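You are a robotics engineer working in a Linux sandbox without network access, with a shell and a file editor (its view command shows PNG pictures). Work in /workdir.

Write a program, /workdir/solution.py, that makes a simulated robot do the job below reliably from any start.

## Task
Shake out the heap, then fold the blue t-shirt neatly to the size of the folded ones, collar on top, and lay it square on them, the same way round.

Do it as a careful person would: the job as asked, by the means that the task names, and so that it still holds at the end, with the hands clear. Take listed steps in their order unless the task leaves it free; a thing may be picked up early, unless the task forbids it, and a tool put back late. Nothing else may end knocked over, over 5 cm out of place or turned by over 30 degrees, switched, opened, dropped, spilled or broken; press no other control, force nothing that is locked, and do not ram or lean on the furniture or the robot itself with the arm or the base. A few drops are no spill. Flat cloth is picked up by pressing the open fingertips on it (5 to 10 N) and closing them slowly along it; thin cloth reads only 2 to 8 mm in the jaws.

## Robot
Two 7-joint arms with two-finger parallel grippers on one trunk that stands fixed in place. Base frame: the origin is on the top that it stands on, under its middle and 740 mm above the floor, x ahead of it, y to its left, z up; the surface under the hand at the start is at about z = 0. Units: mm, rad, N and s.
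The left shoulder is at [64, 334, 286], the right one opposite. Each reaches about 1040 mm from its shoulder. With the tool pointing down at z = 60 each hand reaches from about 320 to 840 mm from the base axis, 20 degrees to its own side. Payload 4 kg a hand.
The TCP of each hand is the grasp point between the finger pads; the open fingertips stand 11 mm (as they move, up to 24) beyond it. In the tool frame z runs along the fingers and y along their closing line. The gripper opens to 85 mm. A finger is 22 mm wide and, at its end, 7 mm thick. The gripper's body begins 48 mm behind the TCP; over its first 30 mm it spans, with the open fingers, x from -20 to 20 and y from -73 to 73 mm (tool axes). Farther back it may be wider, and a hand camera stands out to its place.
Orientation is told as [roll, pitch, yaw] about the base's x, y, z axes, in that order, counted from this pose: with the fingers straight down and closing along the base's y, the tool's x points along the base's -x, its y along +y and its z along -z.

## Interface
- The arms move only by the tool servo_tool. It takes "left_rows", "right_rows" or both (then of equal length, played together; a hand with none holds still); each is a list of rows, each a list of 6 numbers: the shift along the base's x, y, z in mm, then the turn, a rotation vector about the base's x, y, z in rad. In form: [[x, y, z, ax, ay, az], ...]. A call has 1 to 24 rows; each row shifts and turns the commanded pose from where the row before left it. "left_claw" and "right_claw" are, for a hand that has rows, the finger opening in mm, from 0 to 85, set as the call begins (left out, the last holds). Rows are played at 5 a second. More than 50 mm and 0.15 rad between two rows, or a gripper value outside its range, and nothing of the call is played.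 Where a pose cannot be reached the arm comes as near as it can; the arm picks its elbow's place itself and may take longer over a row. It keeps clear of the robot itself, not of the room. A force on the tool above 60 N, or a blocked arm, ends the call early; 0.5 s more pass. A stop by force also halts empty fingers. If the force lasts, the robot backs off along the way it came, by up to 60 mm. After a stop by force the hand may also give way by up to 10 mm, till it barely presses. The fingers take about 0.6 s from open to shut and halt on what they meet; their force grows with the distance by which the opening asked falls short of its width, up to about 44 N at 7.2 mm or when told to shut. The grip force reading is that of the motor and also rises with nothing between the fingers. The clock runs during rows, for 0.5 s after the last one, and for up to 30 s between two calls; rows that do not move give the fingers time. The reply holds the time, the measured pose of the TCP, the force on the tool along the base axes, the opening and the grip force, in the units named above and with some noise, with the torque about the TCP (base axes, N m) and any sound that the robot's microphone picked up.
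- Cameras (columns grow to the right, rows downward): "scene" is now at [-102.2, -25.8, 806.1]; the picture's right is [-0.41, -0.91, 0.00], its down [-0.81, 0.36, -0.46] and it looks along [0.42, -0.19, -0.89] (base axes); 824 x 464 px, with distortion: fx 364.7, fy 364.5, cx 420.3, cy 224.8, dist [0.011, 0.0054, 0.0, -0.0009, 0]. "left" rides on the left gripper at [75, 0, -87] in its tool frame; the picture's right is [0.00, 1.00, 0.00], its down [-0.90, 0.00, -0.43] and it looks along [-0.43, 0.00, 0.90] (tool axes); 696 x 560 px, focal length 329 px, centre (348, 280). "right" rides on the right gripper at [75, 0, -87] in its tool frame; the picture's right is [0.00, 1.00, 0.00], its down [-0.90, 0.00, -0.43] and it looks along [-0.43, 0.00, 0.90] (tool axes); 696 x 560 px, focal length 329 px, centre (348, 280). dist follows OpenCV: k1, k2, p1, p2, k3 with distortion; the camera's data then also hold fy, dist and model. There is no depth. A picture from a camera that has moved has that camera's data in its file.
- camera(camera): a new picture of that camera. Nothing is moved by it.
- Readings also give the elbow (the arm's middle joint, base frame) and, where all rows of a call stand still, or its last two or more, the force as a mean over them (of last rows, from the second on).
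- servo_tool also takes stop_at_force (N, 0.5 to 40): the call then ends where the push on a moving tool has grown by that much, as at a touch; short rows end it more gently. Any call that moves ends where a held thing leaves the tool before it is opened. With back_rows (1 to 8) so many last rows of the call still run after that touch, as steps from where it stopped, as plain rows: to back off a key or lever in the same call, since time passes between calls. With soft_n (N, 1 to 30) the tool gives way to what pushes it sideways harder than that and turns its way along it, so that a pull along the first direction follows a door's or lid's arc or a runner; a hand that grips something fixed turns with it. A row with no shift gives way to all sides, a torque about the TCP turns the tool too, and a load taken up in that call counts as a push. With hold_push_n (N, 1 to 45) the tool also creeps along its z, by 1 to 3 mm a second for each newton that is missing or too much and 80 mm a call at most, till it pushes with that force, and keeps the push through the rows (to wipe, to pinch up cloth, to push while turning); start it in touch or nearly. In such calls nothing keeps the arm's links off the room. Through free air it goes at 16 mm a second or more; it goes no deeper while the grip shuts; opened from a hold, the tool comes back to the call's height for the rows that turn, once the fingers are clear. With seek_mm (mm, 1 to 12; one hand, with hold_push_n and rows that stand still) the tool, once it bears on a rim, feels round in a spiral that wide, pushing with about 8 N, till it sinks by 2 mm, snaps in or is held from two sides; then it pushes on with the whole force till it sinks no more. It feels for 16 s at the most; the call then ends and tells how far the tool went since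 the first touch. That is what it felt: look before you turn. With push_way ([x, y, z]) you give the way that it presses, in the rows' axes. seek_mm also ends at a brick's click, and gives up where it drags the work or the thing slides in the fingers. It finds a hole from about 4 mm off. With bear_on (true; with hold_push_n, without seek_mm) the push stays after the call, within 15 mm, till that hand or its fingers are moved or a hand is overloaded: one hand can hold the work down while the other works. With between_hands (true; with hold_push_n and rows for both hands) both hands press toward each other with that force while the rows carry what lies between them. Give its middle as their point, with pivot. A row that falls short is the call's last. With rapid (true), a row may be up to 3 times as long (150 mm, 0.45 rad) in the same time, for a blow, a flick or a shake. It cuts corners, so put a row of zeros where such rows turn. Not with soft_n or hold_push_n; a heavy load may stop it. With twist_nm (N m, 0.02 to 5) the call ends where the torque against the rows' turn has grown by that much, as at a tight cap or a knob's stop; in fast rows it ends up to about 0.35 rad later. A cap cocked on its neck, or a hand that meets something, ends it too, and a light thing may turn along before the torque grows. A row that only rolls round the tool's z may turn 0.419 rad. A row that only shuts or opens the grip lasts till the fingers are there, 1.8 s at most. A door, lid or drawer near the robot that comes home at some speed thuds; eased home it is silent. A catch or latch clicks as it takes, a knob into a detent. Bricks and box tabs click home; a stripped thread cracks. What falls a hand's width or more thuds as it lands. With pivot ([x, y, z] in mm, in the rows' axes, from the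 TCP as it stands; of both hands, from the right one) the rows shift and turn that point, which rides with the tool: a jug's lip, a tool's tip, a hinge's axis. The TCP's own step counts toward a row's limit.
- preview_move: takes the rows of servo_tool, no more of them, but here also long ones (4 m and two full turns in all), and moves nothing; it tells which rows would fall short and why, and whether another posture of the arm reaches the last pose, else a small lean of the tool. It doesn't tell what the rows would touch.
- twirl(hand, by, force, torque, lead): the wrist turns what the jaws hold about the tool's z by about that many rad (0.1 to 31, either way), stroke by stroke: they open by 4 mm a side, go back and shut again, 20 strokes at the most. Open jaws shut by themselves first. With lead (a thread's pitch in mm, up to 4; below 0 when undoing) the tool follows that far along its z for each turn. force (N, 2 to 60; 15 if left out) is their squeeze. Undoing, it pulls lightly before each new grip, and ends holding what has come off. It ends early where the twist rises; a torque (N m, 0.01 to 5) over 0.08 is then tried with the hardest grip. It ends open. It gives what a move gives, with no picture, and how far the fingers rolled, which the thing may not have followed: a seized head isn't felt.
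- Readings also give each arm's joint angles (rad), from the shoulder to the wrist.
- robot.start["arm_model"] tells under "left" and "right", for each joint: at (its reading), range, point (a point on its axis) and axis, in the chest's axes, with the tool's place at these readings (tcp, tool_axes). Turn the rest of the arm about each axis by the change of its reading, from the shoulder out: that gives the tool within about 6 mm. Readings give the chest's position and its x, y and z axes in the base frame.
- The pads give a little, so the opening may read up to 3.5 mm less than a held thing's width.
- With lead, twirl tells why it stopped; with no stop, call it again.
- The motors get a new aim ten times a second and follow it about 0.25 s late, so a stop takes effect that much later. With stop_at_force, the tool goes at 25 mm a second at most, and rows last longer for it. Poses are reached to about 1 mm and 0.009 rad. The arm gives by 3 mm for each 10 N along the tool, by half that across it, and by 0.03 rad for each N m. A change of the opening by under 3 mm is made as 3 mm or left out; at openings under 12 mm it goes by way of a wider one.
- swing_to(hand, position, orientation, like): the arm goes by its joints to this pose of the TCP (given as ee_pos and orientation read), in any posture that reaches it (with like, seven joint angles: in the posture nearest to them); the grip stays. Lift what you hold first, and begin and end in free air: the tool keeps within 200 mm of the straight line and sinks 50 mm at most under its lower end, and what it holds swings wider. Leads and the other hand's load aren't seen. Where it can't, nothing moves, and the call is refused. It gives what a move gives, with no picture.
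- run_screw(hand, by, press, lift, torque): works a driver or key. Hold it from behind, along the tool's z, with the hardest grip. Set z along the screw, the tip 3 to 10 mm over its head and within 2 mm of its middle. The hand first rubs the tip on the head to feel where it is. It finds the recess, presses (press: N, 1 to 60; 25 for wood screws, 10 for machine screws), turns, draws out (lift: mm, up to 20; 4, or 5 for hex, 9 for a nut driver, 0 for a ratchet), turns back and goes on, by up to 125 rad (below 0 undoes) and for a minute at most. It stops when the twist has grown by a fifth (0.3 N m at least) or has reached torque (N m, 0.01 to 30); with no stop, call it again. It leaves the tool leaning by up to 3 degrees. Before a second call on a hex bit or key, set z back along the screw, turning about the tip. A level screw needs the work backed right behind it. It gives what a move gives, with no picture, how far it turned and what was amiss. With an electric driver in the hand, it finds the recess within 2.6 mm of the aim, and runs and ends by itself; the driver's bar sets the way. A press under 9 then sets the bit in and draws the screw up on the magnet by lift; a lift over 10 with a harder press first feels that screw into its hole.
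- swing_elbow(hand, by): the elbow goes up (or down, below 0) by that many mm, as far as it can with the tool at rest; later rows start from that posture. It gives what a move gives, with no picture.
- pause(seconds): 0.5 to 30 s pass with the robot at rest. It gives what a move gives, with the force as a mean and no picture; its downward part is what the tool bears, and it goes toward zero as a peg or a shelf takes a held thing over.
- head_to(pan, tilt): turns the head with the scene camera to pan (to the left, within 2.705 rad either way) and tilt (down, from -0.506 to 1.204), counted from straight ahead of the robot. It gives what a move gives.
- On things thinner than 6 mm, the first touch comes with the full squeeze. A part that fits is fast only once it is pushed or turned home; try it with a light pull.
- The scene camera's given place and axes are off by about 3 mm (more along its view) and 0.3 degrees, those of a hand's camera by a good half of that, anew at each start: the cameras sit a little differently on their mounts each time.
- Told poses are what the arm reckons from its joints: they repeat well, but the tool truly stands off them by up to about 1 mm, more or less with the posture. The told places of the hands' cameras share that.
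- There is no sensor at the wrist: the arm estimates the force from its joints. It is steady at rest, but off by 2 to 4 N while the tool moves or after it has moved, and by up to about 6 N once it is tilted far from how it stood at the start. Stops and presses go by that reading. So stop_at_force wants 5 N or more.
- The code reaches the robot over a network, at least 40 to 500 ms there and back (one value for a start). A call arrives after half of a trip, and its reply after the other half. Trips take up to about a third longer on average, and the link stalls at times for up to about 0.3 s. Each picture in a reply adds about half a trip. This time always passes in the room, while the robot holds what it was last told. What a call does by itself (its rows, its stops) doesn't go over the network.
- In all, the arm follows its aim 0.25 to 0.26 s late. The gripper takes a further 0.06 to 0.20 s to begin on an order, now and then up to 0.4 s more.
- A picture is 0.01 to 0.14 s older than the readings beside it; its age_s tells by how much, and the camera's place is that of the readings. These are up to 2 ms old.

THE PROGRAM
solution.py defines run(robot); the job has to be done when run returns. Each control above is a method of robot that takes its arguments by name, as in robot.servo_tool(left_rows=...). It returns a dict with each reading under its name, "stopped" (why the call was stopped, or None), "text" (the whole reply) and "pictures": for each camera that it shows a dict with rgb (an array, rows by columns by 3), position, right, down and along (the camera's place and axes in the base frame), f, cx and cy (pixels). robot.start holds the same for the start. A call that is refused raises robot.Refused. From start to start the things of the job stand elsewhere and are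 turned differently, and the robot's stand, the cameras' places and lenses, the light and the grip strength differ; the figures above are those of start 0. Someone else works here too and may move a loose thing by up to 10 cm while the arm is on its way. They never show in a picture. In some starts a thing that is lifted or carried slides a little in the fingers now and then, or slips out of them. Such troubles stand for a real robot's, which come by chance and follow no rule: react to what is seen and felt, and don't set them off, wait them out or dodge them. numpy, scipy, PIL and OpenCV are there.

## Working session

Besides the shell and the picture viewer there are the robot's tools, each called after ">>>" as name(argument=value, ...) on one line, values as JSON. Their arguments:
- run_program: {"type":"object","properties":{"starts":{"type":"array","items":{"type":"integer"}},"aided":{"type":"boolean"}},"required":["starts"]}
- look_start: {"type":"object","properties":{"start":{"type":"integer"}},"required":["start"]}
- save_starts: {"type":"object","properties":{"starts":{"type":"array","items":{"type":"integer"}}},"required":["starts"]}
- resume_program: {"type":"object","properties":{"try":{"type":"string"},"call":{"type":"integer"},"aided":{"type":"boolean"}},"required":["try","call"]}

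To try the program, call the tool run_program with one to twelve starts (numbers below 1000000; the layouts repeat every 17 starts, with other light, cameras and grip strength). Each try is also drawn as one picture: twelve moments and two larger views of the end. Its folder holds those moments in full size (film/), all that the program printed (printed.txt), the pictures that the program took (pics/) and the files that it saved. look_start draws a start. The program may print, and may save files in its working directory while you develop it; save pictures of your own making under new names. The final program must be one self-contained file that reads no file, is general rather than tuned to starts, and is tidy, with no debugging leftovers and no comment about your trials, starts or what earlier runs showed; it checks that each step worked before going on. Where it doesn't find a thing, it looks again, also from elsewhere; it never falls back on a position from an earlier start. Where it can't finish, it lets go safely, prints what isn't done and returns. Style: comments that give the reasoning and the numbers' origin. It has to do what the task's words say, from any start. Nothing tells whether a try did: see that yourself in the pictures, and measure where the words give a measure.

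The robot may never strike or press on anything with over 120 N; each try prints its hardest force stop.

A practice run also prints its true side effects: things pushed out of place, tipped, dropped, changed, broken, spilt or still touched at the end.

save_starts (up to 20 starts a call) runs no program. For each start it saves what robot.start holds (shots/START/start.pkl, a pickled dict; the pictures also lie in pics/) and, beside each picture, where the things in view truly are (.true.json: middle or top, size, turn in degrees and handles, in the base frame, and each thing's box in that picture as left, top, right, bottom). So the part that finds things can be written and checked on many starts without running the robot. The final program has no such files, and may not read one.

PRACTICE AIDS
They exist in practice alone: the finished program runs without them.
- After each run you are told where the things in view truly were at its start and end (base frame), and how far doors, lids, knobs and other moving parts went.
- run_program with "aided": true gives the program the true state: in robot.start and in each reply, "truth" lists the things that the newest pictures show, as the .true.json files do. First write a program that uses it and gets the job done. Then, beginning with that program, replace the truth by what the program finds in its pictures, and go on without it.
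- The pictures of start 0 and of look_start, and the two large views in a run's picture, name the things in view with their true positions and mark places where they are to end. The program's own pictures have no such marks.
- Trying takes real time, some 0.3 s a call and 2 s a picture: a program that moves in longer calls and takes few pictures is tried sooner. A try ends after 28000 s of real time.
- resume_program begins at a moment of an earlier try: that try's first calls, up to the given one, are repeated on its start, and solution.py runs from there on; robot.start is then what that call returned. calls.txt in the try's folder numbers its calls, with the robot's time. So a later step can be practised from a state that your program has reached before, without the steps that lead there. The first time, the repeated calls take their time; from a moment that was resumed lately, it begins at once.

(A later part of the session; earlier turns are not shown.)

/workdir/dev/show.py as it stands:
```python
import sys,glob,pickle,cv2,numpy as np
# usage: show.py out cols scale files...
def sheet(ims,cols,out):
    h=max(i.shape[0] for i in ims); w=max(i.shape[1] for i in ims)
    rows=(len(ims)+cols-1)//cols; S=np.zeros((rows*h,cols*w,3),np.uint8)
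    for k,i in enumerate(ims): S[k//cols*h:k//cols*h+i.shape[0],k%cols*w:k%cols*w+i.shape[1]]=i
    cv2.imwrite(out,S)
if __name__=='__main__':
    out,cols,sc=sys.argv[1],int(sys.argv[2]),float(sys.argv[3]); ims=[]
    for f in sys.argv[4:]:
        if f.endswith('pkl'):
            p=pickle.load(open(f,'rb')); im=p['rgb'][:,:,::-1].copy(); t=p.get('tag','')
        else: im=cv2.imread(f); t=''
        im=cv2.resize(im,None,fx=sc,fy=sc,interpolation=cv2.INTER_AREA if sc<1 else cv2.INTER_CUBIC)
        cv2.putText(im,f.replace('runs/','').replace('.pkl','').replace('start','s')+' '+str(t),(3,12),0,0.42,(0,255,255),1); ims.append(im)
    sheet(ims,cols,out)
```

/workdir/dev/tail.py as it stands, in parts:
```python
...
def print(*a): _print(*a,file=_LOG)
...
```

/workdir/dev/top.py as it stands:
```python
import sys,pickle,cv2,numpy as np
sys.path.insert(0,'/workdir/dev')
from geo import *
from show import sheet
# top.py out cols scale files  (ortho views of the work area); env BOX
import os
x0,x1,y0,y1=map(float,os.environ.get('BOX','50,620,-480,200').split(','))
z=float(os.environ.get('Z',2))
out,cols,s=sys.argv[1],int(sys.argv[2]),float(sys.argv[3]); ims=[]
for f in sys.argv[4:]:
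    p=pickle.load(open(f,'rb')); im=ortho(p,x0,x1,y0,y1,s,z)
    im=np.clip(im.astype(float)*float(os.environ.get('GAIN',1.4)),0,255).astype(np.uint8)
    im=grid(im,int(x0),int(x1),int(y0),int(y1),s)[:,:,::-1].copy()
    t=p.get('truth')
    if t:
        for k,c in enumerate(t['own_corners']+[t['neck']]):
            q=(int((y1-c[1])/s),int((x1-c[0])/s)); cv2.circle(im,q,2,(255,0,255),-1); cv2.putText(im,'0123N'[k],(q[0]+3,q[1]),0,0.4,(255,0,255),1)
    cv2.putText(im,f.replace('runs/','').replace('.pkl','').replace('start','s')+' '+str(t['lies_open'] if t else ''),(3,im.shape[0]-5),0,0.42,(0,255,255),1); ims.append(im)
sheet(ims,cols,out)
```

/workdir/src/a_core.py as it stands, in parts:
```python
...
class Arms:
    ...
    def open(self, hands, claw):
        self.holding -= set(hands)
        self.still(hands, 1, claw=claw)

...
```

```bash
cd /workdir && BOX=60,640,-480,200 Z=2 GAIN=1.4 python3 dev/top.py /tmp/a.png 4 1.6 runs/024_start13/p049_scene.pkl runs/024_start13/p061_scene.pkl runs/024_start13/p076_scene.pkl runs/024_start13/p091_scene.pkl runs/024_start13/p093_scene.pkl runs/024_start13/p098_scene.pkl runs/024_start13/p110_scene.pkl runs/024_start13/p122_scene.pkl; python3 dev/show.py /tmp/b.png 3 0.8 runs/024_start13/p008_left.pkl runs/024_start13/p109_left.pkl runs/024_start13/p141_left.pkl; sed -n 150,330p runs/024_start13/log.txt | grep -v truth | cut -c1-200
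```

```text
      r [506.5, -377.4, 73.2] F [2.6, 0.2, 0.4] op 2.3 24.1 [-0.5, 0.6, -0.2, 1.9, -0.4, 0.6, 2.2]
#63 servo_tool t 129.7 real 554 {'left_claw': 50, 'right_claw': 50} 1 
      l [507.4, -12.4, 72.5] F [0.7, -0.6, -0.34] op 49.6 0.0 [0.3, 0.7, -0.3, 1.7, 0.2, 0.4, 0.8]
      r [506.5, -377.5, 73.0] F [2.59, 0.02, 0.49] op 50.0 0.0 [-0.5, 0.6, -0.2, 1.9, -0.4, 0.6, 2.2]
#64 servo_tool t 132.0 real 557 {} 4 
      l [507.0, -13.3, 202.1] F [1.0, -0.4, -0.5] op 49.6 0.1 [0.3, 0.6, -0.4, 1.6, 0.1, 0.8, 0.9]
      r [506.0, -377.3, 201.8] F [1.7, -0.1, -0.6] op 50.0 0.1 [-0.4, 0.4, -0.2, 1.8, -0.3, 0.9, 2.0]
== take_near_side @64 [False]
#65 camera t None real 558 {'camera': 'scene'} 0 
#66 servo_tool t 135.5 real 562 {'left_claw': 32, 'right_claw': 32} 11 
      l [248.0, -18.7, 28.9] F [-0.4, -1.0, 0.8] op 31.5 0.0 [0.7, 0.7, -0.3, 2.3, 0.1, -0.2, 0.5]
      r [321.2, -395.3, 28.5] F [1.6, 0.5, 1.0] op 31.9 0.1 [-0.7, 0.7, -0.2, 2.3, -0.4, 0.5, 2.6]
#67 servo_tool t 136.8 real 568 {'hold_push_n': 6, 'push_way': [0, 0, -1]} 3 
      l [248.0, -19.1, 27.5] F [-0.94, -0.67, 4.27] op 31.9 0.2 [0.7, 0.7, -0.3, 2.4, 0.1, -0.2, 0.5]
      r [321.3, -395.3, 27.4] F [1.39, 0.91, 3.41] op 31.9 0.0 [-0.7, 0.7, -0.2, 2.3, -0.4, 0.5, 2.6]
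#68 servo_tool t 143.0 real 595 {'hold_push_n': 6, 'push_way': [0, 0, -1], 'left_claw': 0, 'right_claw': 0} 3 
      l [248.9, -19.3, 28.2] F [0.04, -1.35, 6.54] op 6.1 5.8 [0.7, 0.7, -0.3, 2.4, 0.1, -0.2, 0.5]
      r [321.5, -395.6, 28.2] F [1.17, 1.17, 5.87] op 4.4 7.2 [-0.7, 0.7, -0.2, 2.3, -0.4, 0.5, 2.6]
near {'left': array([-169.2,   99.1]), 'right': array([-136.6,  463.6])}
== hold_side @68 []
#69 servo_tool t 146.3 real 614 {} 13 
      l [399.2, 45.7, 546.7] F [0.1, -3.3, -0.4] op 4.8 2.8 [-0.6, 0.2, -1.2, 1.2, -0.4, 1.5, 1.0]
      r [393.6, -348.1, 515.3] F [2.9, 1.2, -0.9] op 4.4 7.2 [-0.8, 0.0, -0.2, 1.4, -0.7, 1.9, 2.0]
#70 servo_tool t 148.7 real 623 {'rapid': True} 8 
      l [399.6, 46.4, 547.0] F [-1.6, -2.6, 0.2] op 4.8 3.0 [-0.6, 0.2, -1.1, 1.2, -0.4, 1.5, 1.0]
      r [393.6, -348.3, 514.9] F [0.9, 0.0, -0.2] op 4.4 7.4 [-0.8, 0.0, -0.2, 1.4, -0.7, 1.9, 2.0]
#71 head_to t 150.1 real 627 {'pan': -0.15, 'tilt': 0.7} 0 
#72 camera t None real 628 {'camera': 'scene'} 0 
== lay_side @72 []
#73 servo_tool t 156.3 real 652 {} 24 
      l [378.2, -7.9, 211.8] F [-0.8, -1.0, 0.0] op 4.8 2.8 [-0.0, 0.4, -0.8, 1.9, 0.0, 0.6, 0.9]
      r [373.1, -391.9, 187.1] F [0.5, 0.5, 0.3] op 4.0 6.1 [-0.7, 0.4, -0.2, 2.0, -0.3, 1.1, 2.2]
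#74 servo_tool t 158.3 real 661 {} 6 
      l [554.0, -10.1, 34.7] F [-2.2, -0.7, 0.4] op 4.8 2.8 [0.3, 0.9, -0.4, 1.6, 0.4, 0.5, 0.8]
      r [520.9, -389.1, 34.9] F [1.4, 0.8, 1.5] op 4.0 6.8 [-0.5, 0.7, -0.2, 1.9, -0.3, 0.5, 2.2]
#75 head_to t 159.8 real 667 {'pan': -0.2, 'tilt': 1.05} 0 
#76 camera t None real 669 {'camera': 'scene'} 0 
laid [386.5  66.1] -1.2 print 9780.0 near/collar/sleeve [4. 3. 1.] grips [array([172.9,  79.2]), array([147.3, 445.9])]
== turn_over @76 []
#77 servo_tool t 161.8 real 676 {} 3 
      l [507.0, -10.5, 69.4] F [1.0, -0.8, -0.2] op 4.8 2.2 [0.3, 0.8, -0.4, 1.7, 0.3, 0.4, 0.7]
      r [507.2, -388.8, 69.2] F [1.1, 0.2, 1.1] op 4.0 6.7 [-0.5, 0.7, -0.2, 1.9, -0.3, 0.6, 2.2]
#78 servo_tool t 163.3 real 681 {'left_claw': 50, 'right_claw': 50} 1 
      l [507.1, -10.4, 69.1] F [0.84, -0.48, -0.17] op 50.0 0.1 [0.3, 0.8, -0.4, 1.7, 0.3, 0.4, 0.7]
      r [506.7, -388.8, 69.4] F [1.02, -0.06, 0.8] op 50.4 0.2 [-0.5, 0.6, -0.2, 1.9, -0.3, 0.6, 2.2]
#79 servo_tool t 164.8 real 683 {} 4 
      l [505.9, -10.2, 195.4] F [0.9, -2.3, 0.5] op 50.0 0.1 [0.2, 0.6, -0.5, 1.6, 0.2, 0.7, 0.8]
      r [505.8, -388.6, 196.6] F [0.9, 0.6, -0.2] op 50.0 0.0 [-0.5, 0.4, -0.2, 1.8, -0.3, 0.9, 2.1]
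== take_near_side @79 [False]
#80 camera t None real 685 {'camera': 'scene'} 0 
#81 servo_tool t 168.3 real 688 {'left_claw': 32, 'right_claw': 32} 12 
      l [193.3, -24.0, 27.1] F [-0.2, -1.7, 4.9] op 31.9 0.4 [1.0, 0.6, -0.2, 2.3, 0.3, -0.0, 0.2]
      r [233.8, -409.8, 26.9] F [-0.2, 0.7, 5.6] op 32.3 0.9 [-1.2, 0.8, -0.3, 2.3, -0.2, 0.5, 2.7]
#82 servo_tool t 169.7 real 696 {'hold_push_n': 6, 'push_way': [0, 0, -1]} 3 
      l [194.1, -24.2, 26.8] F [-0.31, -1.53, 6.11] op 32.3 0.2 [1.0, 0.6, -0.2, 2.3, 0.3, -0.0, 0.2]
      r [233.7, -409.7, 26.9] F [-0.36, 0.54, 5.82] op 32.3 0.1 [-1.2, 0.8, -0.3, 2.3, -0.2, 0.5, 2.7]
#83 servo_tool t 175.8 real 745 {'hold_push_n': 6, 'push_way': [0, 0, -1], 'left_claw': 0, 'right_claw': 0} 3 
      l [194.4, -24.4, 27.9] F [2.16, -1.06, 6.1] op 3.6 2.8 [1.0, 0.6, -0.2, 2.3, 0.3, -0.0, 0.2]
      r [234.3, -410.1, 27.5] F [1.23, 0.14, 6.04] op 3.1 23.9 [-1.2, 0.8, -0.3, 2.3, -0.2, 0.6, 2.7]
near {'left': array([-190.,  101.]), 'right': array([-142.2,  466.1])}
== hold_side @83 []
#84 servo_tool t 179.8 real 771 {} 15 
      l [399.8, 46.5, 562.5] F [-0.7, -2.9, -0.5] op 3.6 2.4 [-0.6, 0.3, -1.3, 1.1, -0.3, 1.5, 1.0]
      r [394.6, -348.6, 516.3] F [1.0, -0.2, -0.3] op 3.1 23.3 [-1.1, 0.1, -0.4, 1.3, -0.7, 1.9, 1.9]
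#85 servo_tool t 182.2 real 780 {'rapid': True} 8 
      l [399.6, 46.0, 562.3] F [-0.7, -2.5, -0.6] op 3.6 2.4 [-0.6, 0.3, -1.3, 1.1, -0.3, 1.5, 0.9]
      r [394.5, -349.1, 516.4] F [1.1, 0.8, -0.3] op 3.1 23.9 [-1.0, 0.1, -0.4, 1.3, -0.7, 1.9, 2.0]
#86 head_to t 183.7 real 785 {'pan': -0.15, 'tilt': 0.7} 0 
#87 camera t None real 787 {'camera': 'scene'} 0 
== lay_side @87 []
#88 servo_tool t 190.6 real 813 {} 24 
      l [405.7, -8.1, 206.2] F [0.5, -1.9, 0.6] op 3.6 2.0 [0.0, 0.5, -0.7, 1.9, -0.0, 0.6, 0.9]
      r [391.6, -392.3, 175.5] F [1.4, 0.9, -0.1] op 3.1 23.0 [-0.8, 0.4, -0.4, 1.9, -0.2, 1.0, 2.1]
#89 servo_tool t 193.2 real 827 {} 6 
      l [574.9, -11.4, 35.7] F [-0.1, -0.7, -2.1] op 3.6 2.8 [0.3, 0.9, -0.4, 1.5, 0.3, 0.5, 0.9]
      r [527.9, -389.1, 36.4] F [1.6, -0.4, 0.8] op 3.1 23.7 [-0.6, 0.8, -0.4, 1.8, -0.1, 0.5, 2.0]
#90 head_to t 194.7 real 833 {'pan': -0.2, 'tilt': 1.05} 0 
#91 camera t None real 838 {'camera': 'scene'} 0 
laid [397.3  69.8] -1.5 print 0.0 near/collar/sleeve [4. 7. 7.] grips [array([183.6,  83. ]), array([146. , 448.8])]
== pull_straight @91 []
#92 servo_tool t 196.9 real 846 {} 1 
      l [599.5, -7.1, 35.8] F [0.0, -2.0, -1.1] op 3.6 2.0 [0.3, 0.9, -0.4, 1.4, 0.3, 0.5, 0.9]
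      r [563.8, -384.9, 37.5] F [1.0, 0.7, -0.4] op 3.1 24.0 [-0.5, 0.8, -0.4, 1.7, -0.1, 0.6, 2.0]
#93 camera t None real 849 {'camera': 'scene'} 0 
laid [422.1  70. ] 0.3 print 0.0 near/collar/sleeve [4. 8. 5.] grips [array([180.6,  84.7]), array([142.9, 449.2])]
== fold_side @93 [1]
#94 servo_tool t 200.4 real 864 {} 8 
      l [445.7, -8.5, 33.6] F [1.1, -0.7, 2.1] op 2.3 23.8 [0.3, 0.8, -0.4, 1.8, 0.2, 0.4, 0.8]
      r [474.1, -385.0, 35.4] F [0.8, -0.2, 2.0] op 3.1 23.9 [-0.5, 0.7, -0.3, 1.9, -0.1, 0.6, 2.0]
#95 camera t None real 866 {'camera': 'scene'} 0 
outline v -2.0 480.0 
   near [ -94. -154. -195. -217. -237. -239. -213. -165. -163. -166. -166. -168. -168. -168. -168. -166.] 
   far  [ 68.  60.  22. 101. 105. 107. 111. 111. 113. 110. 110. 110. 110. 110. 104.  96.]
#96 servo_tool t 202.1 real 872 {'left_claw': 28, 'right_claw': 28} 1 
      l [445.4, -8.4, 32.6] F [0.97, -0.76, 1.64] op 27.5 0.0 [0.3, 0.8, -0.4, 1.8, 0.2, 0.4, 0.8]
      r [473.5, -385.8, 34.4] F [0.94, 0.43, 1.29] op 27.9 0.0 [-0.5, 0.7, -0.3, 1.9, -0.1, 0.6, 2.0]
#97 servo_tool t 203.7 real 877 {} 4 
      l [444.7, -8.2, 159.2] F [0.4, -0.3, -0.8] op 27.5 0.0 [0.2, 0.6, -0.6, 1.7, 0.1, 0.7, 0.8]
      r [473.0, -386.0, 162.7] F [2.0, 1.0, -0.6] op 27.9 0.1 [-0.6, 0.5, -0.4, 1.8, -0.1, 1.0, 1.9]
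== take_near_side @97 [True]
#98 camera t None real 878 {'camera': 'scene'} 0 
#99 servo_tool t 206.8 real 881 {'left_claw': 32, 'right_claw': 32} 10 
      l [195.6, -78.5, 27.8] F [-0.8, 0.1, 9.6] op 32.3 0.7 [1.1, 0.7, -0.2, 2.1, 0.3, 0.3, 0.1]
      r [273.9, -408.9, 27.2] F [1.8, 0.4, 1.3] op 31.9 0.0 [-1.1, 0.7, -0.4, 2.3, -0.2, 0.5, 2.5]
#100 servo_tool t 208.2 real 886 {'hold_push_n': 6, 'push_way': [0, 0, -1]} 3 
      l [195.3, -78.3, 28.1] F [-0.84, -0.89, 6.47] op 31.9 0.6 [1.1, 0.7, -0.2, 2.1, 0.3, 0.3, 0.1]
      r [274.1, -409.1, 26.6] F [1.3, -0.12, 3.52] op 32.3 0.3 [-1.1, 0.7, -0.4, 2.3, -0.2, 0.5, 2.5]
#101 servo_tool t 214.2 real 916 {'hold_push_n': 6, 'push_way': [0, 0, -1], 'left_claw': 0, 'right_claw': 0} 3 
      l [195.2, -78.1, 29.0] F [1.04, -1.27, 6.2] op 4.4 5.4 [1.0, 0.7, -0.2, 2.1, 0.3, 0.3, 0.1]
      r [274.0, -409.9, 27.3] F [2.42, 0.88, 6.14] op 4.4 4.5 [-1.1, 0.7, -0.4, 2.3, -0.2, 0.5, 2.5]
near {'left': array([-227.6,  151. ]), 'right': array([-150.5,  468.2])}
== fold_side @101 [-1]
#102 servo_tool t 217.4 real 933 {} 12 
      l [456.7, -77.2, 34.0] F [-0.6, -1.2, -0.6] op 4.0 4.4 [0.4, 1.2, -0.6, 1.0, 0.1, 1.3, 0.8]
      r [392.6, -408.0, 29.4] F [1.0, 0.6, 1.2] op 4.0 4.8 [-0.5, 0.9, -0.2, 1.6, -0.1, 1.2, 1.9]
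#103 camera t None real 935 {'camera': 'scene'} 0 
outline v -0.0 486.0 
   near [-84. -92. -93. -93. -93. -93. -91. -91. -93. -94. -92. -90. -88. -86. -86. -82.] 
   far  [ 76. 100. 105. 107.  89. 105. 115. 115. 115. 114. 114. 114. 110. 110. 108. 102.]
#104 servo_tool t 219.1 real 942 {'left_claw': 28, 'right_claw': 28} 1 
      l [457.0, -77.0, 33.8] F [-0.18, -1.69, -0.87] op 27.5 0.0 [0.4, 1.2, -0.6, 1.0, 0.1, 1.3, 0.8]
      r [393.3, -407.9, 31.1] F [0.78, 0.8, 2.52] op 28.8 0.1 [-0.5, 0.9, -0.2, 1.6, -0.1, 1.2, 1.9]
#105 servo_tool t 220.6 real 946 {} 4 
      l [456.1, -76.6, 163.1] F [0.2, -1.0, -1.4] op 27.9 0.0 [0.4, 1.0, -0.6, 0.9, 0.1, 1.6, 0.7]
      r [393.1, -408.0, 158.5] F [1.4, 0.6, 0.0] op 27.9 0.0 [-0.5, 0.7, -0.2, 1.6, -0.1, 1.5, 1.9]
== fold_half @105 [False]
#106 swing_to t 224.4 real 948 {'hand': 'left', 'position': [470.0, 338.21, 352.55], 'orientation': [0.0, 0.35, 1.57], 'like': [-0.5, 0.5, -0.5, 1.5, -0.3, 1.3, 1.6]} 0 
      l [470.3, 338.5, 352.3] F [-0.6, -2.7, -0.1] op 27.9 0.1 [-0.6, 0.3, -0.5, 1.4, -0.2, 1.5, 1.7]
#107 swing_to t 226.2 real 949 {'hand': 'right', 'position': [470.0, -488.21, 352.55], 'orientation': [0.0, 0.35, -1.57], 'like': [-0.5, 0.5, -0.5, 1.5, -0.3, 1.3, 1.6]} 0 
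      r [470.2, -488.9, 352.5] F [0.2, -1.1, 0.2] op 27.9 0.0 [-0.8, 0.5, -0.4, 1.2, -0.1, 1.6, 2.0]
#108 servo_tool t 229.8 real 950 {} 10 
      l [423.0, -70.1, 341.6] F [-0.2, -1.3, -0.8] op 27.9 0.1 [0.4, 0.5, -0.6, 1.1, 0.2, 1.4, 0.6]
#109 camera t None real 951 {'camera': 'left'} 0 
#110 camera t None real 952 {'camera': 'scene'} 0 
outline v -0.0 484.0 
   near [-86. -94. -97. -97. -97. -97. -95. -95. -95. -94. -92. -92. -92. -92. -90. -86.] 
   far  [ 74. 100. 107. 109. 111. 113. 117. 119. 117. 116. 114. 116. 112. 110. 108. 106.]
corners {'left': array([-81.2, 471.3]), 'right': array([ 76.9, 461.6])}
#111 servo_tool t 234.6 real 958 {'left_claw': 32, 'right_claw': 32} 13 
      l [354.5, -394.0, 32.1] F [-1.2, -1.3, 0.9] op 31.9 0.0 [1.0, 1.3, -0.4, 0.7, 0.3, 1.0, 0.3]
      r [512.3, -396.4, 32.2] F [0.2, -0.2, 1.0] op 31.9 0.1 [-0.6, 0.8, -0.4, 1.7, 0.0, 0.7, 1.9]
#112 servo_tool t 235.9 real 963 {'hold_push_n': 6, 'push_way': [0, 0, -1]} 3 
      l [355.1, -394.6, 29.4] F [-1.22, -0.49, 2.74] op 31.9 0.1 [1.0, 1.3, -0.4, 0.7, 0.3, 1.0, 0.3]
      r [512.4, -396.5, 28.2] F [0.27, 0.1, 1.74] op 31.9 0.2 [-0.6, 0.8, -0.4, 1.7, 0.0, 0.7, 1.9]
#113 servo_tool t 242.1 real 1001 {'hold_push_n': 6, 'push_way': [0, 0, -1], 'left_claw': 0, 'right_claw': 0} 3 
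      l [357.3, -394.8, 30.3] F [0.96, 0.33, 6.08] op 6.7 10.2 [1.0, 1.3, -0.4, 0.7, 0.3, 1.0, 0.3]
      r [512.0, -396.8, 28.2] F [-0.28, 0.59, 5.9] op 3.6 24.1 [-0.6, 0.8, -0.4, 1.7, 0.0, 0.7, 1.9]
#114 servo_tool t 246.0 real 1026 {} 16 
      l [348.9, 29.0, 39.1] F [-0.4, -3.4, 4.1] op 6.1 8.7 [0.3, 0.7, -0.5, 2.2, 0.3, 0.2, 0.7]
      r [507.4, 7.9, 39.5] F [0.4, -0.3, 3.2] op 3.6 23.6 [0.3, 0.9, -0.4, 1.6, 0.1, 0.6, 1.0]
#115 camera t None real 1030 {'camera': 'scene'} 0 
outline v 17.0 217.0 
   near [-106. -106. -109. -107. -105. -104.] 
   far  [-88.   6.  87. 113. 119. 120.]
#116 servo_tool t 247.7 real 1043 {'left_claw': 28, 'right_claw': 28} 1 
      l [348.0, 29.6, 38.3] F [-0.54, -2.75, 3.06] op 27.9 0.1 [0.3, 0.7, -0.5, 2.2, 0.3, 0.1, 0.7]
      r [507.2, 7.3, 38.8] F [1.87, 0.03, 2.94] op 27.5 0.1 [0.3, 0.9, -0.4, 1.6, 0.1, 0.6, 1.0]
#117 servo_tool t 249.4 real 1053 {} 4 
      l [347.8, 29.3, 167.9] F [-0.2, -1.9, -2.0] op 27.9 0.0 [0.0, 0.4, -0.8, 2.0, 0.1, 0.6, 0.7]
      r [507.0, 7.3, 169.5] F [0.8, 0.3, 1.0] op 27.5 0.1 [0.3, 0.7, -0.4, 1.5, 0.0, 0.9, 1.0]
#118 swing_to t 253.3 real 1056 {'hand': 'left', 'position': [470.0, 338.21, 352.55], 'orientation': [0.0, 0.35, 1.57], 'like': [-0.5, 0.5, -0.5, 1.5, -0.3, 1.3, 1.6]} 0 
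      l [470.4, 338.0, 352.9] F [1.5, -2.7, -0.2] op 27.9 0.0 [-0.6, 0.3, -0.5, 1.4, -0.2, 1.5, 1.7]
#119 swing_to t 257.1 real 1058 {'hand': 'right', 'position': [470.0, -488.21, 352.55], 'orientation': [0.0, 0.35, -1.57], 'like': [-0.5, 0.5, -0.5, 1.5, -0.3, 1.3, 1.6]} 0 
      r [470.0, -488.2, 352.6] F [2.5, 0.2, 0.1] op 27.5 0.1 [-0.8, 0.5, -0.4, 1.2, -0.1, 1.6, 2.0]
== transfer @119 [1]
#120 servo_tool t 259.4 real 1060 {} 8 
      l [431.1, 8.7, 340.9] F [-0.4, -0.6, -0.5] op 27.9 0.1 [0.2, 0.4, -0.6, 1.3, 0.1, 1.4, 0.8]
#121 camera t None real 1061 {'camera': 'left'} 0 
```

View /tmp/a.png

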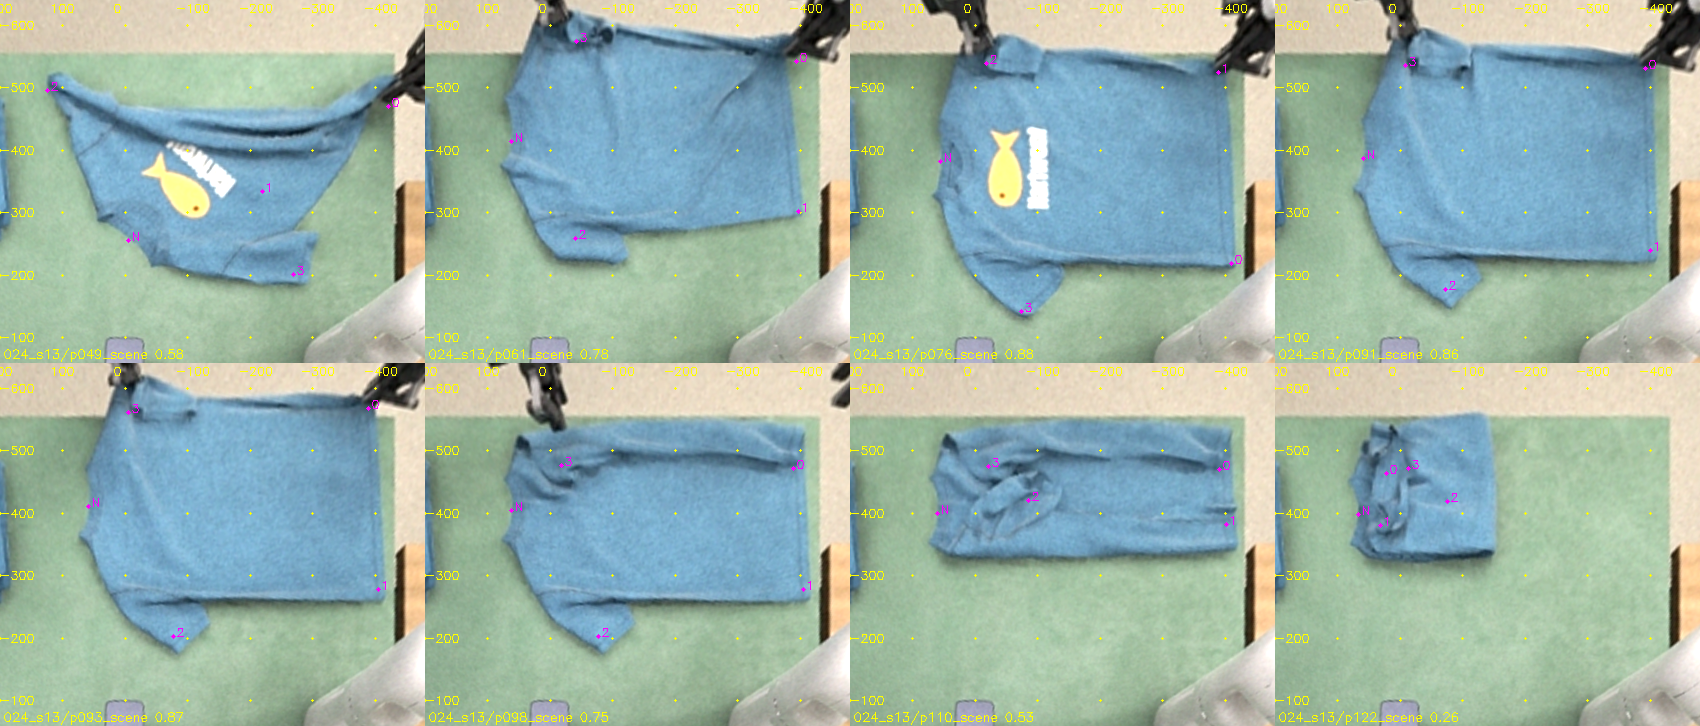

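View /tmp/b.png

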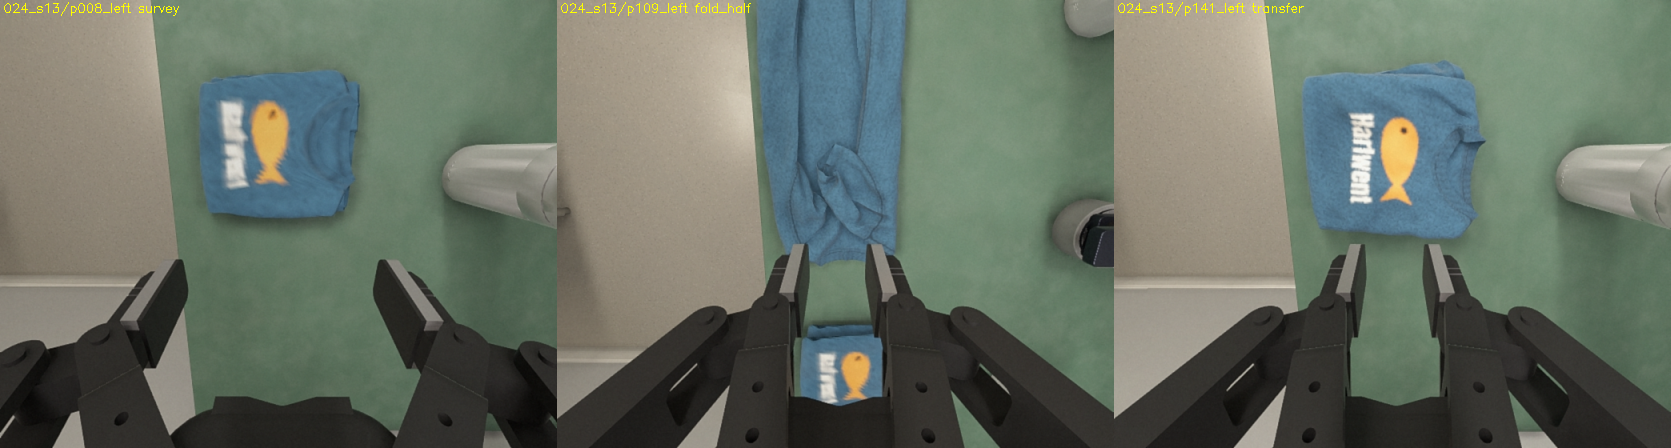

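```bash
cd /workdir && sed -n '330,$p' runs/024_start13/log.txt | cut -c1-220; cat runs/024_start13/printed.txt | tail -20; for d in runs/02[234]_start*; do echo $d; grep -B1 '^laid' $d/log.txt | grep -v '^--' | paste - - | sed 's/.*\]\] //' | cut -c1-170; done
```

```text
#121 camera t None real 1061 {'camera': 'left'} 0 
      truth [[463.0, 22.0, 45.0], [380.0, 31.0, 35.0], [418.0, -76.0, 21.0], [471.0, -14.0, 11.0]] [398.0, 67.0, 6.0] 0.26 48.0
#122 camera t None real 1062 {'camera': 'scene'} 0 
      truth [[463.0, 22.0, 45.0], [380.0, 31.0, 35.0], [418.0, -76.0, 21.0], [471.0, -14.0, 11.0]] [398.0, 67.0, 6.0] 0.26 48.0
outline v -7.0 220.0 
   near [ -93. -106. -108. -111. -109. -105. -104.] 
   far  [ 57. 106. 102. 109. 113. 117. 118.]
corners {'left': array([-77.7, 205.3]), 'right': array([ 90.4, 199.7])}
#123 servo_tool t 264.3 real 1070 {'left_claw': 32, 'right_claw': 32} 17 
      l [343.6, -135.9, 35.9] F [0.3, -1.7, 4.6] op 32.3 0.3 [1.6, 0.9, 0.4, 1.7, 0.3, 0.5, -1.5]
      r [533.4, -127.9, 34.4] F [1.1, -0.5, 1.2] op 31.5 0.0 [0.1, 1.2, -0.6, 1.0, 0.4, 1.5, 2.6]
#124 servo_tool t 265.6 real 1079 {'hold_push_n': 6, 'push_way': [0, 0, -1]} 3 
      l [343.4, -135.9, 34.9] F [0.33, -1.59, 5.07] op 32.3 0.3 [1.6, 0.9, 0.4, 1.7, 0.3, 0.5, -1.5]
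      r [533.6, -128.1, 30.9] F [0.7, -0.76, 1.81] op 31.5 0.1 [0.1, 1.2, -0.6, 1.0, 0.4, 1.5, 2.6]
#125 servo_tool t 267.8 real 1094 {'hold_push_n': 6, 'push_way': [0, 0, -1], 'left_claw': 0, 'right_claw': 0} 3 
      l [344.1, -135.5, 35.7] F [1.75, -1.67, 6.23] op 6.7 23.8 [1.6, 0.9, 0.4, 1.7, 0.3, 0.5, -1.5]
      r [533.7, -127.5, 29.7] F [0.34, -1.14, 5.74] op 5.7 23.5 [0.1, 1.2, -0.6, 1.0, 0.4, 1.5, 2.6]
#126 servo_tool t 273.5 real 1163 {} 24 
      l [368.5, 360.9, 324.0] F [-0.4, -1.8, -1.1] op 6.1 23.8 [1.8, -1.0, 1.3, 1.7, 0.4, 1.7, 0.8]
      r [390.2, 174.9, 318.9] F [0.8, -0.3, -0.5] op 4.8 24.2 [0.5, 0.7, -0.5, 1.1, -0.2, 1.3, 0.8]
#127 servo_tool t 274.4 real 1168 {} 1 
      l [373.3, 384.8, 323.6] F [0.1, -3.0, -0.7] op 6.1 23.7 [1.9, -1.0, 1.3, 1.6, 0.5, 1.8, 0.9]
      r [376.7, 195.2, 319.0] F [1.4, 1.0, 0.4] op 4.8 24.1 [0.5, 0.6, -0.5, 1.1, -0.2, 1.2, 0.6]
#128 head_to t 276.0 real 1178 {'pan': 0.35, 'tilt': 0.95} 0 
#129 camera t None real 1181 {'camera': 'scene'} 0 
      truth [[380.0, 222.0, 77.0], [393.0, 376.0, 77.0], [385.0, 301.0, 201.0], [358.0, 239.0, 145.0]] [338.0, 334.0, 79.0] 0.09 321.0
#130 servo_tool t 278.5 real 1194 {} 6 
      l [245.4, 382.6, 296.6] F [1.2, -2.3, -0.2] op 5.7 23.8 [1.7, -1.1, 1.3, 1.9, 0.3, 1.8, 0.8]
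      r [249.5, 193.1, 298.0] F [1.9, 0.9, -1.1] op 4.8 23.5 [0.5, 0.6, -0.6, 1.4, -0.4, 1.1, 0.6]
#131 camera t None real 1197 {'camera': 'scene'} 0 
      truth [[256.0, 215.0, 57.0], [270.0, 374.0, 53.0], [258.0, 295.0, 178.0], [231.0, 231.0, 126.0]] [218.0, 326.0, 58.0] 0.1 295.0
#132 servo_tool t 282.4 real 1222 {} 14 
      l [483.2, 387.1, 72.7] F [-4.3, -3.0, 7.3] op 6.7 23.8 [2.2, -1.5, 1.7, 1.3, 0.8, 1.7, 1.0]
      r [486.9, 197.6, 73.5] F [-1.1, -0.5, 4.4] op 5.2 23.4 [0.5, 1.3, -0.5, 0.7, -0.2, 1.3, 0.9]
#133 camera t None real 1225 {'camera': 'scene'} 0 
      truth [[271.0, 221.0, 43.0], [267.0, 395.0, 39.0], [372.0, 304.0, 46.0], [331.0, 249.0, 60.0]] [257.0, 332.0, 44.0] 0.29 82.0
#134 servo_tool t 285.0 real 1242 {'left_claw': 28, 'right_claw': 28} 1 
      l [484.1, 387.0, 73.5] F [-0.65, -2.96, 1.06] op 27.9 0.0 [2.3, -1.5, 1.7, 1.3, 0.8, 1.8, 1.1]
      r [486.9, 198.1, 74.5] F [0.58, -0.22, 1.4] op 27.9 0.0 [0.5, 1.3, -0.5, 0.7, -0.2, 1.3, 0.9]
#135 servo_tool t 286.5 real 1249 {} 4 
      l [483.3, 386.8, 202.4] F [-0.6, -2.4, -0.8] op 28.3 0.0 [2.3, -1.3, 1.6, 1.2, 0.6, 1.9, 1.0]
      r [487.1, 197.2, 203.4] F [1.4, 0.4, -0.4] op 27.9 0.1 [0.5, 1.1, -0.5, 0.6, -0.3, 1.5, 0.7]
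#136 swing_to t 294.8 real 1255 {'hand': 'left', 'position': [470.0, 338.21, 352.55], 'orientation': [0.0, 0.35, 1.57], 'like': [-0.5, 0.5, -0.5, 1.5, -0.3, 1.3, 1.6]} 0 
      l [470.3, 338.3, 353.1] F [-0.6, -1.9, 0.3] op 28.3 0.0 [-0.6, 0.3, -0.5, 1.4, -0.2, 1.5, 1.7]
#137 swing_to t 299.3 real 1258 {'hand': 'right', 'position': [470.0, -488.21, 352.55], 'orientation': [0.0, 0.35, -1.57], 'like': [-0.5, 0.5, -0.5, 1.5, -0.3, 1.3, 1.6]} 0 
      r [469.8, -488.0, 352.1] F [1.2, -0.1, -0.5] op 27.9 0.0 [-0.8, 0.5, -0.4, 1.2, -0.1, 1.6, 2.0]
#138 head_to t 300.9 real 1260 {'pan': -0.2, 'tilt': 1.05} 0 
#139 camera t None real 1261 {'camera': 'scene'} 0 
      truth [[271.0, 222.0, 43.0], [268.0, 396.0, 38.0], [373.0, 304.0, 46.0], [331.0, 251.0, 59.0]] [257.0, 333.0, 42.0] 0.3 82.0
#140 servo_tool t 302.6 real 1263 {} 3 
      l [371.7, 349.2, 341.2] F [2.1, -1.6, -0.2] op 28.3 0.0 [-0.7, 0.0, -0.4, 1.7, -0.2, 1.4, 1.8]
#141 camera t None real 1263 {'camera': 'left'} 0 
      truth [[271.0, 222.0, 43.0], [268.0, 396.0, 38.0], [373.0, 304.0, 46.0], [331.0, 251.0, 59.0]] [257.0, 333.0, 42.0] 0.3 82.0
calls 141 t 302.6 real 1263
runs/022_start0
[431.0, 68.0, 2.0] 0.85 64.0	laid [420.6  79.4] 1.2801978588094283 room 1.7802578715317168 collar 0.8192771084337349 near [ 2.  1.  3.  2.  1.  0. -1. -1.  2.  2.  3. -3.
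runs/022_start1
[433.0, 28.0, 3.0] 0.76 66.0	laid [446.4  48.9] 4.852889153579601 room -53.49531135271263 collar 0.7469879518072289 near [  4.   1.  -2.  -5.  -9. -14. -18. -22. -17.  -6
[449.0, 41.0, 2.0] 0.81 55.0	laid [447.4  56.1] 0.5647146076731687 room -19.217307717794256 collar 0.8072289156626506 near [-7. -3. -0.  0.  1.  0.  1.  2.  8.  4. -2. -3
runs/022_start10
runs/022_start12
[415.0, 30.0, 2.0] 0.64 64.0	laid [422.   38.1] 4.826771093284146 room -31.30254542048249 collar 1.0 near [ -28.  -42.  -57.  -72.  -87. -103. -120. -132. -130. -105.  -8
[427.0, 47.0, 2.0] 0.83 47.0	laid [420.4  52.1] 5.659537982151889 room -36.41687813932231 collar 1.0 near [ 2.  1.  1.  0. -0. -1.  1. -1.  7.  3.  2.  1.  0.  1. -2.]
[428.0, 68.0, 2.0] 0.85 41.0	laid [443.2  76.3] -4.143344421944704 room -12.373997047071043 collar 0.8313253012048193 near [-2. -0.  0. -1. -1.  1. -0.  0. -1. -3. -3. -2
runs/022_start13
[432.0, 63.0, 4.0] 0.82 42.0	laid [435.   78.1] 2.477732673013048 room -24.51476396112946 collar 0.9397590361445783 near [ 6.  4.  4.  1. -1. -1. -3. -5.  2. -2. -1. -1. 
[426.0, 64.0, 2.0] 0.83 32.0	laid [418.1  74.9] 3.458556858946133 room -15.715352819664531 collar 0.9518072289156626 near [ 3.  3.  2.  0.  1. -1. -2. -5.  5.  4.  1. -1.
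[416.0, 55.0, 2.0] 0.82 56.0	laid [426.1  69.4] 2.1282734074406324 room -12.741809941866904 collar 0.8795180722891566 near [  3.   3.   1.  -2.  -4.  -9. -15. -21. -13.  
runs/022_start16
runs/022_start2
runs/022_start3
[389.0, 97.0, 2.0] 0.77 57.0	laid [395.7  98.2] 2.940623092516237 room -49.10272561146485 collar 0.8072289156626506 near [-5. -1.  1.  1.  1. -1.  1. -1.  2. -0.  1.  2. 
[383.0, 111.0, 2.0] 0.82 33.0	laid [376.  108.8] 1.2030369494440176 room -15.042524053017985 collar 0.8674698795180723 near [-5. -4. -0.  1.  2.  1.  0. -1.  8.  7.  6.  
runs/022_start5
[442.0, 63.0, 2.0] 0.82 68.0	laid [443.2  80.5] 4.044264025677361 room -35.328441216406304 collar 0.963855421686747 near [ 3.  4.  3.  1. -0.  0. -1. -2.  6.  4.  2.  0. 
[441.0, 64.0, 2.0] 0.82 61.0	laid [446.5  80.1] 3.12253673722071 room -30.993460173203857 collar 1.0 near [ 2.  0.  3.  3.  1. -1. -1. -2.  9.  9.  9.  6.  4.  4.  1.]
runs/022_start6
[393.0, -7.0, 36.0] 0.39 55.0	laid [438.3   1.1] -2.88492806735358 room -12.04299534653319 collar 0.5783132530120482 near [-129. -149. -170. -191. -213. -234. -256. -279.
runs/022_start7
[397.0, 29.0, 5.0] 0.37 64.0	laid [405.5  49.4] 21.87234659754298 room -156.11409401625133 collar 0.6626506024096386 near [-100. -112. -124. -136. -148. -150. -147. -149.
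runs/022_start9
[420.0, 38.0, 7.0] 0.62 55.0	laid [376.2  38.8] 24.393608754781226 room -133.1893322041708 collar 0.4457831325301205 near [   2.   -2.  -11.  -29.  -52.  -75.  -99. -123.
[433.0, 58.0, 2.0] 0.78 56.0	laid [445.1  72.1] 3.289630569301512 room -41.34153338403098 collar 0.8192771084337349 near [  4.   2.   0.   0.  -1.  -6. -11. -14.  -5.   1
[434.0, 62.0, 2.0] 0.82 63.0	laid [423.2  68.5] 5.084403752667171 room -34.115293087723785 collar 0.7951807228915663 near [ 0.  1.  2.  2.  1. -0. -1.  0.  2.  1.  1.  2.
runs/023_start0
[397.0, 60.0, 2.0] 0.81 59.0	laid [396.   73.8] 5.388345937595559 print 9396.0 collar 1.0 near [ 0.  1.  1.  2.  2.  1. -2. -4.  5.  8.  8.  7.  4.  3. -0.] grips [array(
runs/023_start1
[384.0, 21.0, 6.0] 0.73 45.0	laid [418.5  35.7] -0.2634111228428165 print 0.0 collar 0.42168674698795183 near [  4.   2.   0.   1.  -1.  -5.  -7. -18. -29. -31. -33. -35.
[378.0, -36.0, 2.0] 0.79 38.0	laid [417.6  30.1] -5.939029839396998 print 8308.0 collar 0.5301204819277109 near [  2.  -4.  -3.  -1.   0.   3.   3. -17. -35. -32. -35. -3
runs/023_start12
[389.0, 52.0, 2.0] 0.8 57.0	laid [384.6  57.1] 4.8543546474661365 print 9040.0 collar 0.9397590361445783 near [-2. -1.  1.  2.  2.  2.  1. -4.  3.  2.  2.  1. -1. -2. -5.
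[336.0, 44.0, 2.0] 0.85 37.0	laid [348.9  53.1] 2.0631684468318654 print 0.0 collar 0.8433734939759037 near [ -7. -11.  -5.  -1.   0.   0.   2.   1. -18. -21. -21. -16. -
[418.0, 49.0, 2.0] 0.86 36.0	laid [451.8  60.7] -4.6882229753608735 print 0.0 collar 0.5662650602409639 near [ 2. -8. -6. -2.  0.  2.  1.  0.  1. -5. -3. -3. -2. -5. -5.]
runs/023_start13
[381.0, 66.0, 2.0] 0.84 52.0	laid [381.3  76.4] 3.206318204944924 print 0.0 collar 0.9397590361445783 near [-0.  3.  4.  2.  0. -1. -5. -5. -0.  1.  1.  1.  0.  0. -2.] g
[367.0, 51.0, 2.0] 0.88 26.0	laid [479.6  65.1] -6.205153473590238 print 9636.0 collar 0.6506024096385542 near [ 94.  94.  94.  93.  88.  80.  50.  20.   1.  -0.  -1.  -5
runs/023_start2
[395.0, 53.0, 15.0] 0.8 56.0	laid [388.3  74.4] 6.4871094489705285 print 0.0 collar 0.5662650602409639 near [-2. -0. -1.  1.  1.  1. -1. -3. -3.  1.  0. -0.  1.  0. -0.] 
[360.0, 60.0, 2.0] 0.91 30.0	laid [367.5  70.4] 0.051924046895509966 print 9628.0 collar 1.0 near [ 2.  2.  1.  1. -0.  1. -1. -0.  9.  7.  1.  3.  3.  1.  1.] grips [arr
[378.0, 37.0, 2.0] 0.83 46.0	laid [462.6  54.5] -18.02882822279679 print 0.0 collar 0.5903614457831325 near [-15.  -6.  -2.  -1.   0.   1.   1.  -1.  -0.  -2.  -0.  -0.  
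[397.0, 32.0, 2.0] 0.84 43.0	laid [481.5  59.8] -2.8098108887814823 print 0.0 collar 0.5180722891566265 near [ -7.  -6.  -1.   1.   2.   3.  -0.  -1.   5.   1.   2.   0. 
runs/023_start3
[353.0, 82.0, 2.0] 0.82 65.0	laid [345.5  82.9] 9.56835857803984 print 9072.0 collar 0.9879518072289156 near [-1. -1.  0. -0.  1.  1.  0. -0.  6.  5. -1.  0.  2.  1. -0.]
[303.0, 18.0, 2.0] 0.75 37.0	laid [364.3  57.5] -1.3461126098796998 print 0.0 collar 0.5301204819277109 near [ 12.   4.   0.   2.  -2.  -2. -13. -41. -58. -60. -59. -65. 
runs/023_start5
[374.0, 34.0, 5.0] 0.43 66.0	laid [488.6  37.9] -12.195495597302717 print 12.0 collar 0.7831325301204819 near [ -64.  -88. -114. -140. -167. -192. -217. -242. -252. -237.
runs/023_start9
[395.0, 62.0, 2.0] 0.81 60.0	laid [393.9  70.5] 2.271435193465857 print 9340.0 collar 0.5783132530120482 near [-2. -0. -1.  1.  1.  1.  0. -0. 11. 11. 10.  8.  3. -2. -7.
[345.0, 55.0, 4.0] 0.89 33.0	laid [357.8  66.7] -0.2693164920372111 print 0.0 collar 0.8313253012048193 near [ 1.  3.  2.  2. -1. -1. -1. -6. -2. -1. -2.  2.  2. -0. -0.]
[423.0, 59.0, 3.0] 0.9 26.0	laid [434.1  68.8] -0.8467656824858808 print 0.0 collar 1.0 near [-4. -1.  1.  1. -1.  1.  1. -1.  2. -0. -1.  3.  2.  2. -1.] grips [array([2
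runs/024_start0
runs/024_start13
[414.0, 62.0, 4.0] 0.78 52.0	laid [407.9  88.3] 6.0 print 0.0 near/collar/sleeve [ 2. 17. 41.] grips [array([177.7, 125.7]), array([ 86.3, 471.3])]
[381.0, 55.0, 3.0] 0.88 28.0	laid [386.5  66.1] -1.2 print 9780.0 near/collar/sleeve [4. 3. 1.] grips [array([172.9,  79.2]), array([147.3, 445.9])]
[386.0, 58.0, 2.0] 0.86 29.0	laid [397.3  69.8] -1.5 print 0.0 near/collar/sleeve [4. 7. 7.] grips [array([183.6,  83. ]), array([146. , 448.8])]
[411.0, 58.0, 2.0] 0.87 26.0	laid [422.1  70. ] 0.3 print 0.0 near/collar/sleeve [4. 8. 5.] grips [array([180.6,  84.7]), array([142.9, 449.2])]
runs/024_start3
[391.0, 99.0, 2.0] 0.76 36.0	laid [311.9 129.7] 17.4 print 8972.0 near/collar/sleeve [ 2. 52. 36.] grips [array([212.1, 173.2]), array([ 55. , 496.9])]
[319.0, 76.0, 2.0] 0.79 40.0	laid [291.4 111. ] 6.0 print 0.0 near/collar/sleeve [13. 52. 81.] grips [array([201.9, 105.3]), array([153.5, 469.3])]
[347.0, 110.0, 2.0] 0.8 36.0	laid [392.4 111.1] -7.3 print 7672.0 near/collar/sleeve [ 7. 16. 33.] grips [array([118.2,  70.4]), array([164.3, 433.9])]
[403.0, 110.0, 2.0] 0.76 46.0	laid [452.3 107.6] -17.7 print 0.0 near/collar/sleeve [11. 16. 43.] grips [array([88.3, 56.2]), array([180. , 412.5])]
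[404.0, 81.0, 2.0] 0.76 34.0	laid [392.  113.2] -4.6 print 8116.0 near/collar/sleeve [ 5. 35. 72.] grips [array([148. ,  75.3]), array([143.8, 442.6])]
runs/024_start5
[427.0, 68.0, 2.0] 0.81 65.0	laid [412.  81.] 7.3 print 9508.0 near/collar/sleeve [ 2.  8. 42.] grips [array([174.9, 118.5]), array([ 78.3, 462.2])]
[397.0, 62.0, 2.0] 0.83 32.0	laid [402.7  80.2] -0.3 print 0.0 near/collar/sleeve [ 3. 11. 20.] grips [array([163.4,  93.9]), array([131.1, 458.9])]
[399.0, 58.0, 2.0] 0.85 31.0	laid [402.   76.2] -0.9 print 9496.0 near/collar/sleeve [ 3.  4. 40.] grips [array([178.3,  86.2]), array([135.8, 453.6])]
[405.0, 64.0, 2.0] 0.8 35.0	laid [425.6  80.2] -4.4 print 0.0 near/collar/sleeve [ 4.  5. 57.] grips [array([134.7,  83.3]), array([141. , 451.5])]
[420.0, 56.0, 2.0] 0.78 34.0	laid [428.9  80.8] -4.7 print 8796.0 near/collar/sleeve [ 4. 17. 62.] grips [array([122.4,  83.7]), array([140.1, 450.6])]
[410.0, 59.0, 2.0] 0.79 33.0	laid [432.7  77. ] -5.6 print 0.0 near/collar/sleeve [ 6. 10. 57.] grips [array([131.6,  77.7]), array([143.8, 444.9])]
[427.0, 58.0, 4.0] 0.67 61.0	laid [458.  107.6] 2.6 print 0.0 near/collar/sleeve [ 6. 39. 77.] grips [array([136.8, 130.9]), array([ 68.1, 478.5])]
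[430.0, 35.0, 2.0] 0.71 35.0	laid [419.8  74.7] -3.3 print 7064.0 near/collar/sleeve [ 4. 41. 76.] grips [array([104.7,  82.2]), array([130.2, 447.9])]
[392.0, 36.0, 4.0] 0.7 38.0	laid [409.   76.7] -0.8 print 0.0 near/collar/sleeve [ 2. 33. 83.] grips [array([103.1,  88.1]), array([135.2, 455.8])]
```

```bash
cd /workdir && cat dev/load.py dev/geo.py; python3 - <<'E'
import pickle
p=pickle.load(open('runs/024_start13/p141_left.pkl','rb'))
for t in p['alltruth']: print(t)
E
```

```text
import sys,pickle,glob,zlib,cv2,numpy as np
sys.path.insert(0,'/workdir/dev')
exec(''.join(open(f).read() for f in sorted(glob.glob('/workdir/src/*.py'))),globals())
def pic(f): return pickle.load(open(glob.glob(f)[0],'rb'))
class _R: start=pickle.load(open('/workdir/shots/0/start.pkl','rb'))
import numpy as np, cv2
def project(p,P):
    P=np.asarray(P,float); d=P-np.asarray(p['position'])
    z=d@np.asarray(p['along']); x=d@np.asarray(p['right'])/z; y=d@np.asarray(p['down'])/z
    if 'dist' in p and p['dist'] is not None:
        k1,k2,p1,p2,k3=p['dist']; r2=x*x+y*y; k=1+k1*r2+k2*r2**2+k3*r2**3
        x,y=x*k+2*p1*x*y+p2*(r2+2*x*x), y*k+p1*(r2+2*y*y)+2*p2*x*y
    u=p['cx']+p['f']*x; v=p['cy']+p.get('fy',p['f'])*y
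    u=np.where(z>0,u,-1e4)
    return np.stack([u,v],-1)
def ortho(p,x0=-400,x1=600,y0=-700,y1=1000,s=1.0,z=0):
    xs=np.arange(x1,x0,-s); ys=np.arange(y1,y0,-s)
    X,Y=np.meshgrid(xs,ys,indexing='ij')
    uv=project(p,np.stack([X,Y,X*0+z],-1)).astype(np.float32)
    return cv2.remap(p['rgb'],uv[...,0],uv[...,1],cv2.INTER_CUBIC)
def grid(im,x0=-400,x1=600,y0=-700,y1=1000,s=1.0,step=100):
    im=im.copy()
    for x in range(int(np.ceil(x0/step))*step,x1+1,step):
        r=int((x1-x)/s); cv2.line(im,(0,r),(8,r),(255,255,0),1); cv2.putText(im,str(x),(10,r+4),0,0.4,(255,255,0),1)
        for y in range(int(np.ceil(y0/step))*step,y1+1,step):
            cv2.circle(im,(int((y1-y)/s),r),1,(255,255,0),-1)
    for y in range(int(np.ceil(y0/step))*step,y1+1,step):
        c=int((y1-y)/s); cv2.putText(im,str(y),(c-12,12),0,0.4,(255,255,0),1)
    return im
{'name': 'blue t-shirt', 'centre': [377.0, 303.0, 55.0], 'corners': [[483.0, 199.0, 56.0], [481.0, 404.0, 61.0], [269.0, 417.0, 57.0], [286.0, 187.0, 53.0]], 'top_z': 82.0, 'own_corners': [[271.0, 222.0, 43.0], [268.0, 396.0, 38.0], [373.0, 304.0, 46.0], [331.0, 251.0, 59.0]], 'lies_open': 0.3, 'neck': [257.0, 333.0, 42.0]}
{'name': 'folded blue t-shirt', 'centre': [378.0, 292.0, 31.0], 'size': [215.0, 244.0, 21.0], 'yaw': 91.0, 'tilt': 0, 'foot_top_z': [21.0, 41.0]}
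{'name': 'folded blue t-shirt', 'centre': [369.0, 288.0, 10.0], 'size': [215.0, 244.0, 21.0], 'yaw': 88.0, 'tilt': 0, 'foot_top_z': [-2.0, 22.0]}
{'name': 'white bead', 'centre': [245.0, -540.0, 23.0], 'size': [15.0, 13.0, 14.0], 'yaw': 90.0, 'tilt': 0, 'foot_top_z': [16.0, 30.0]}
{'name': 'red bead', 'centre': [245.0, -600.0, 23.0], 'size': [15.0, 13.0, 14.0], 'yaw': 90.0, 'tilt': 0, 'foot_top_z': [16.0, 30.0]}
{'name': 'lure propeller', 'centre': [183.0, -570.0, 26.0], 'size': [54.0, 12.0, 12.0], 'yaw': 90.0, 'tilt': 0, 'foot_top_z': [20.0, 32.0]}
```

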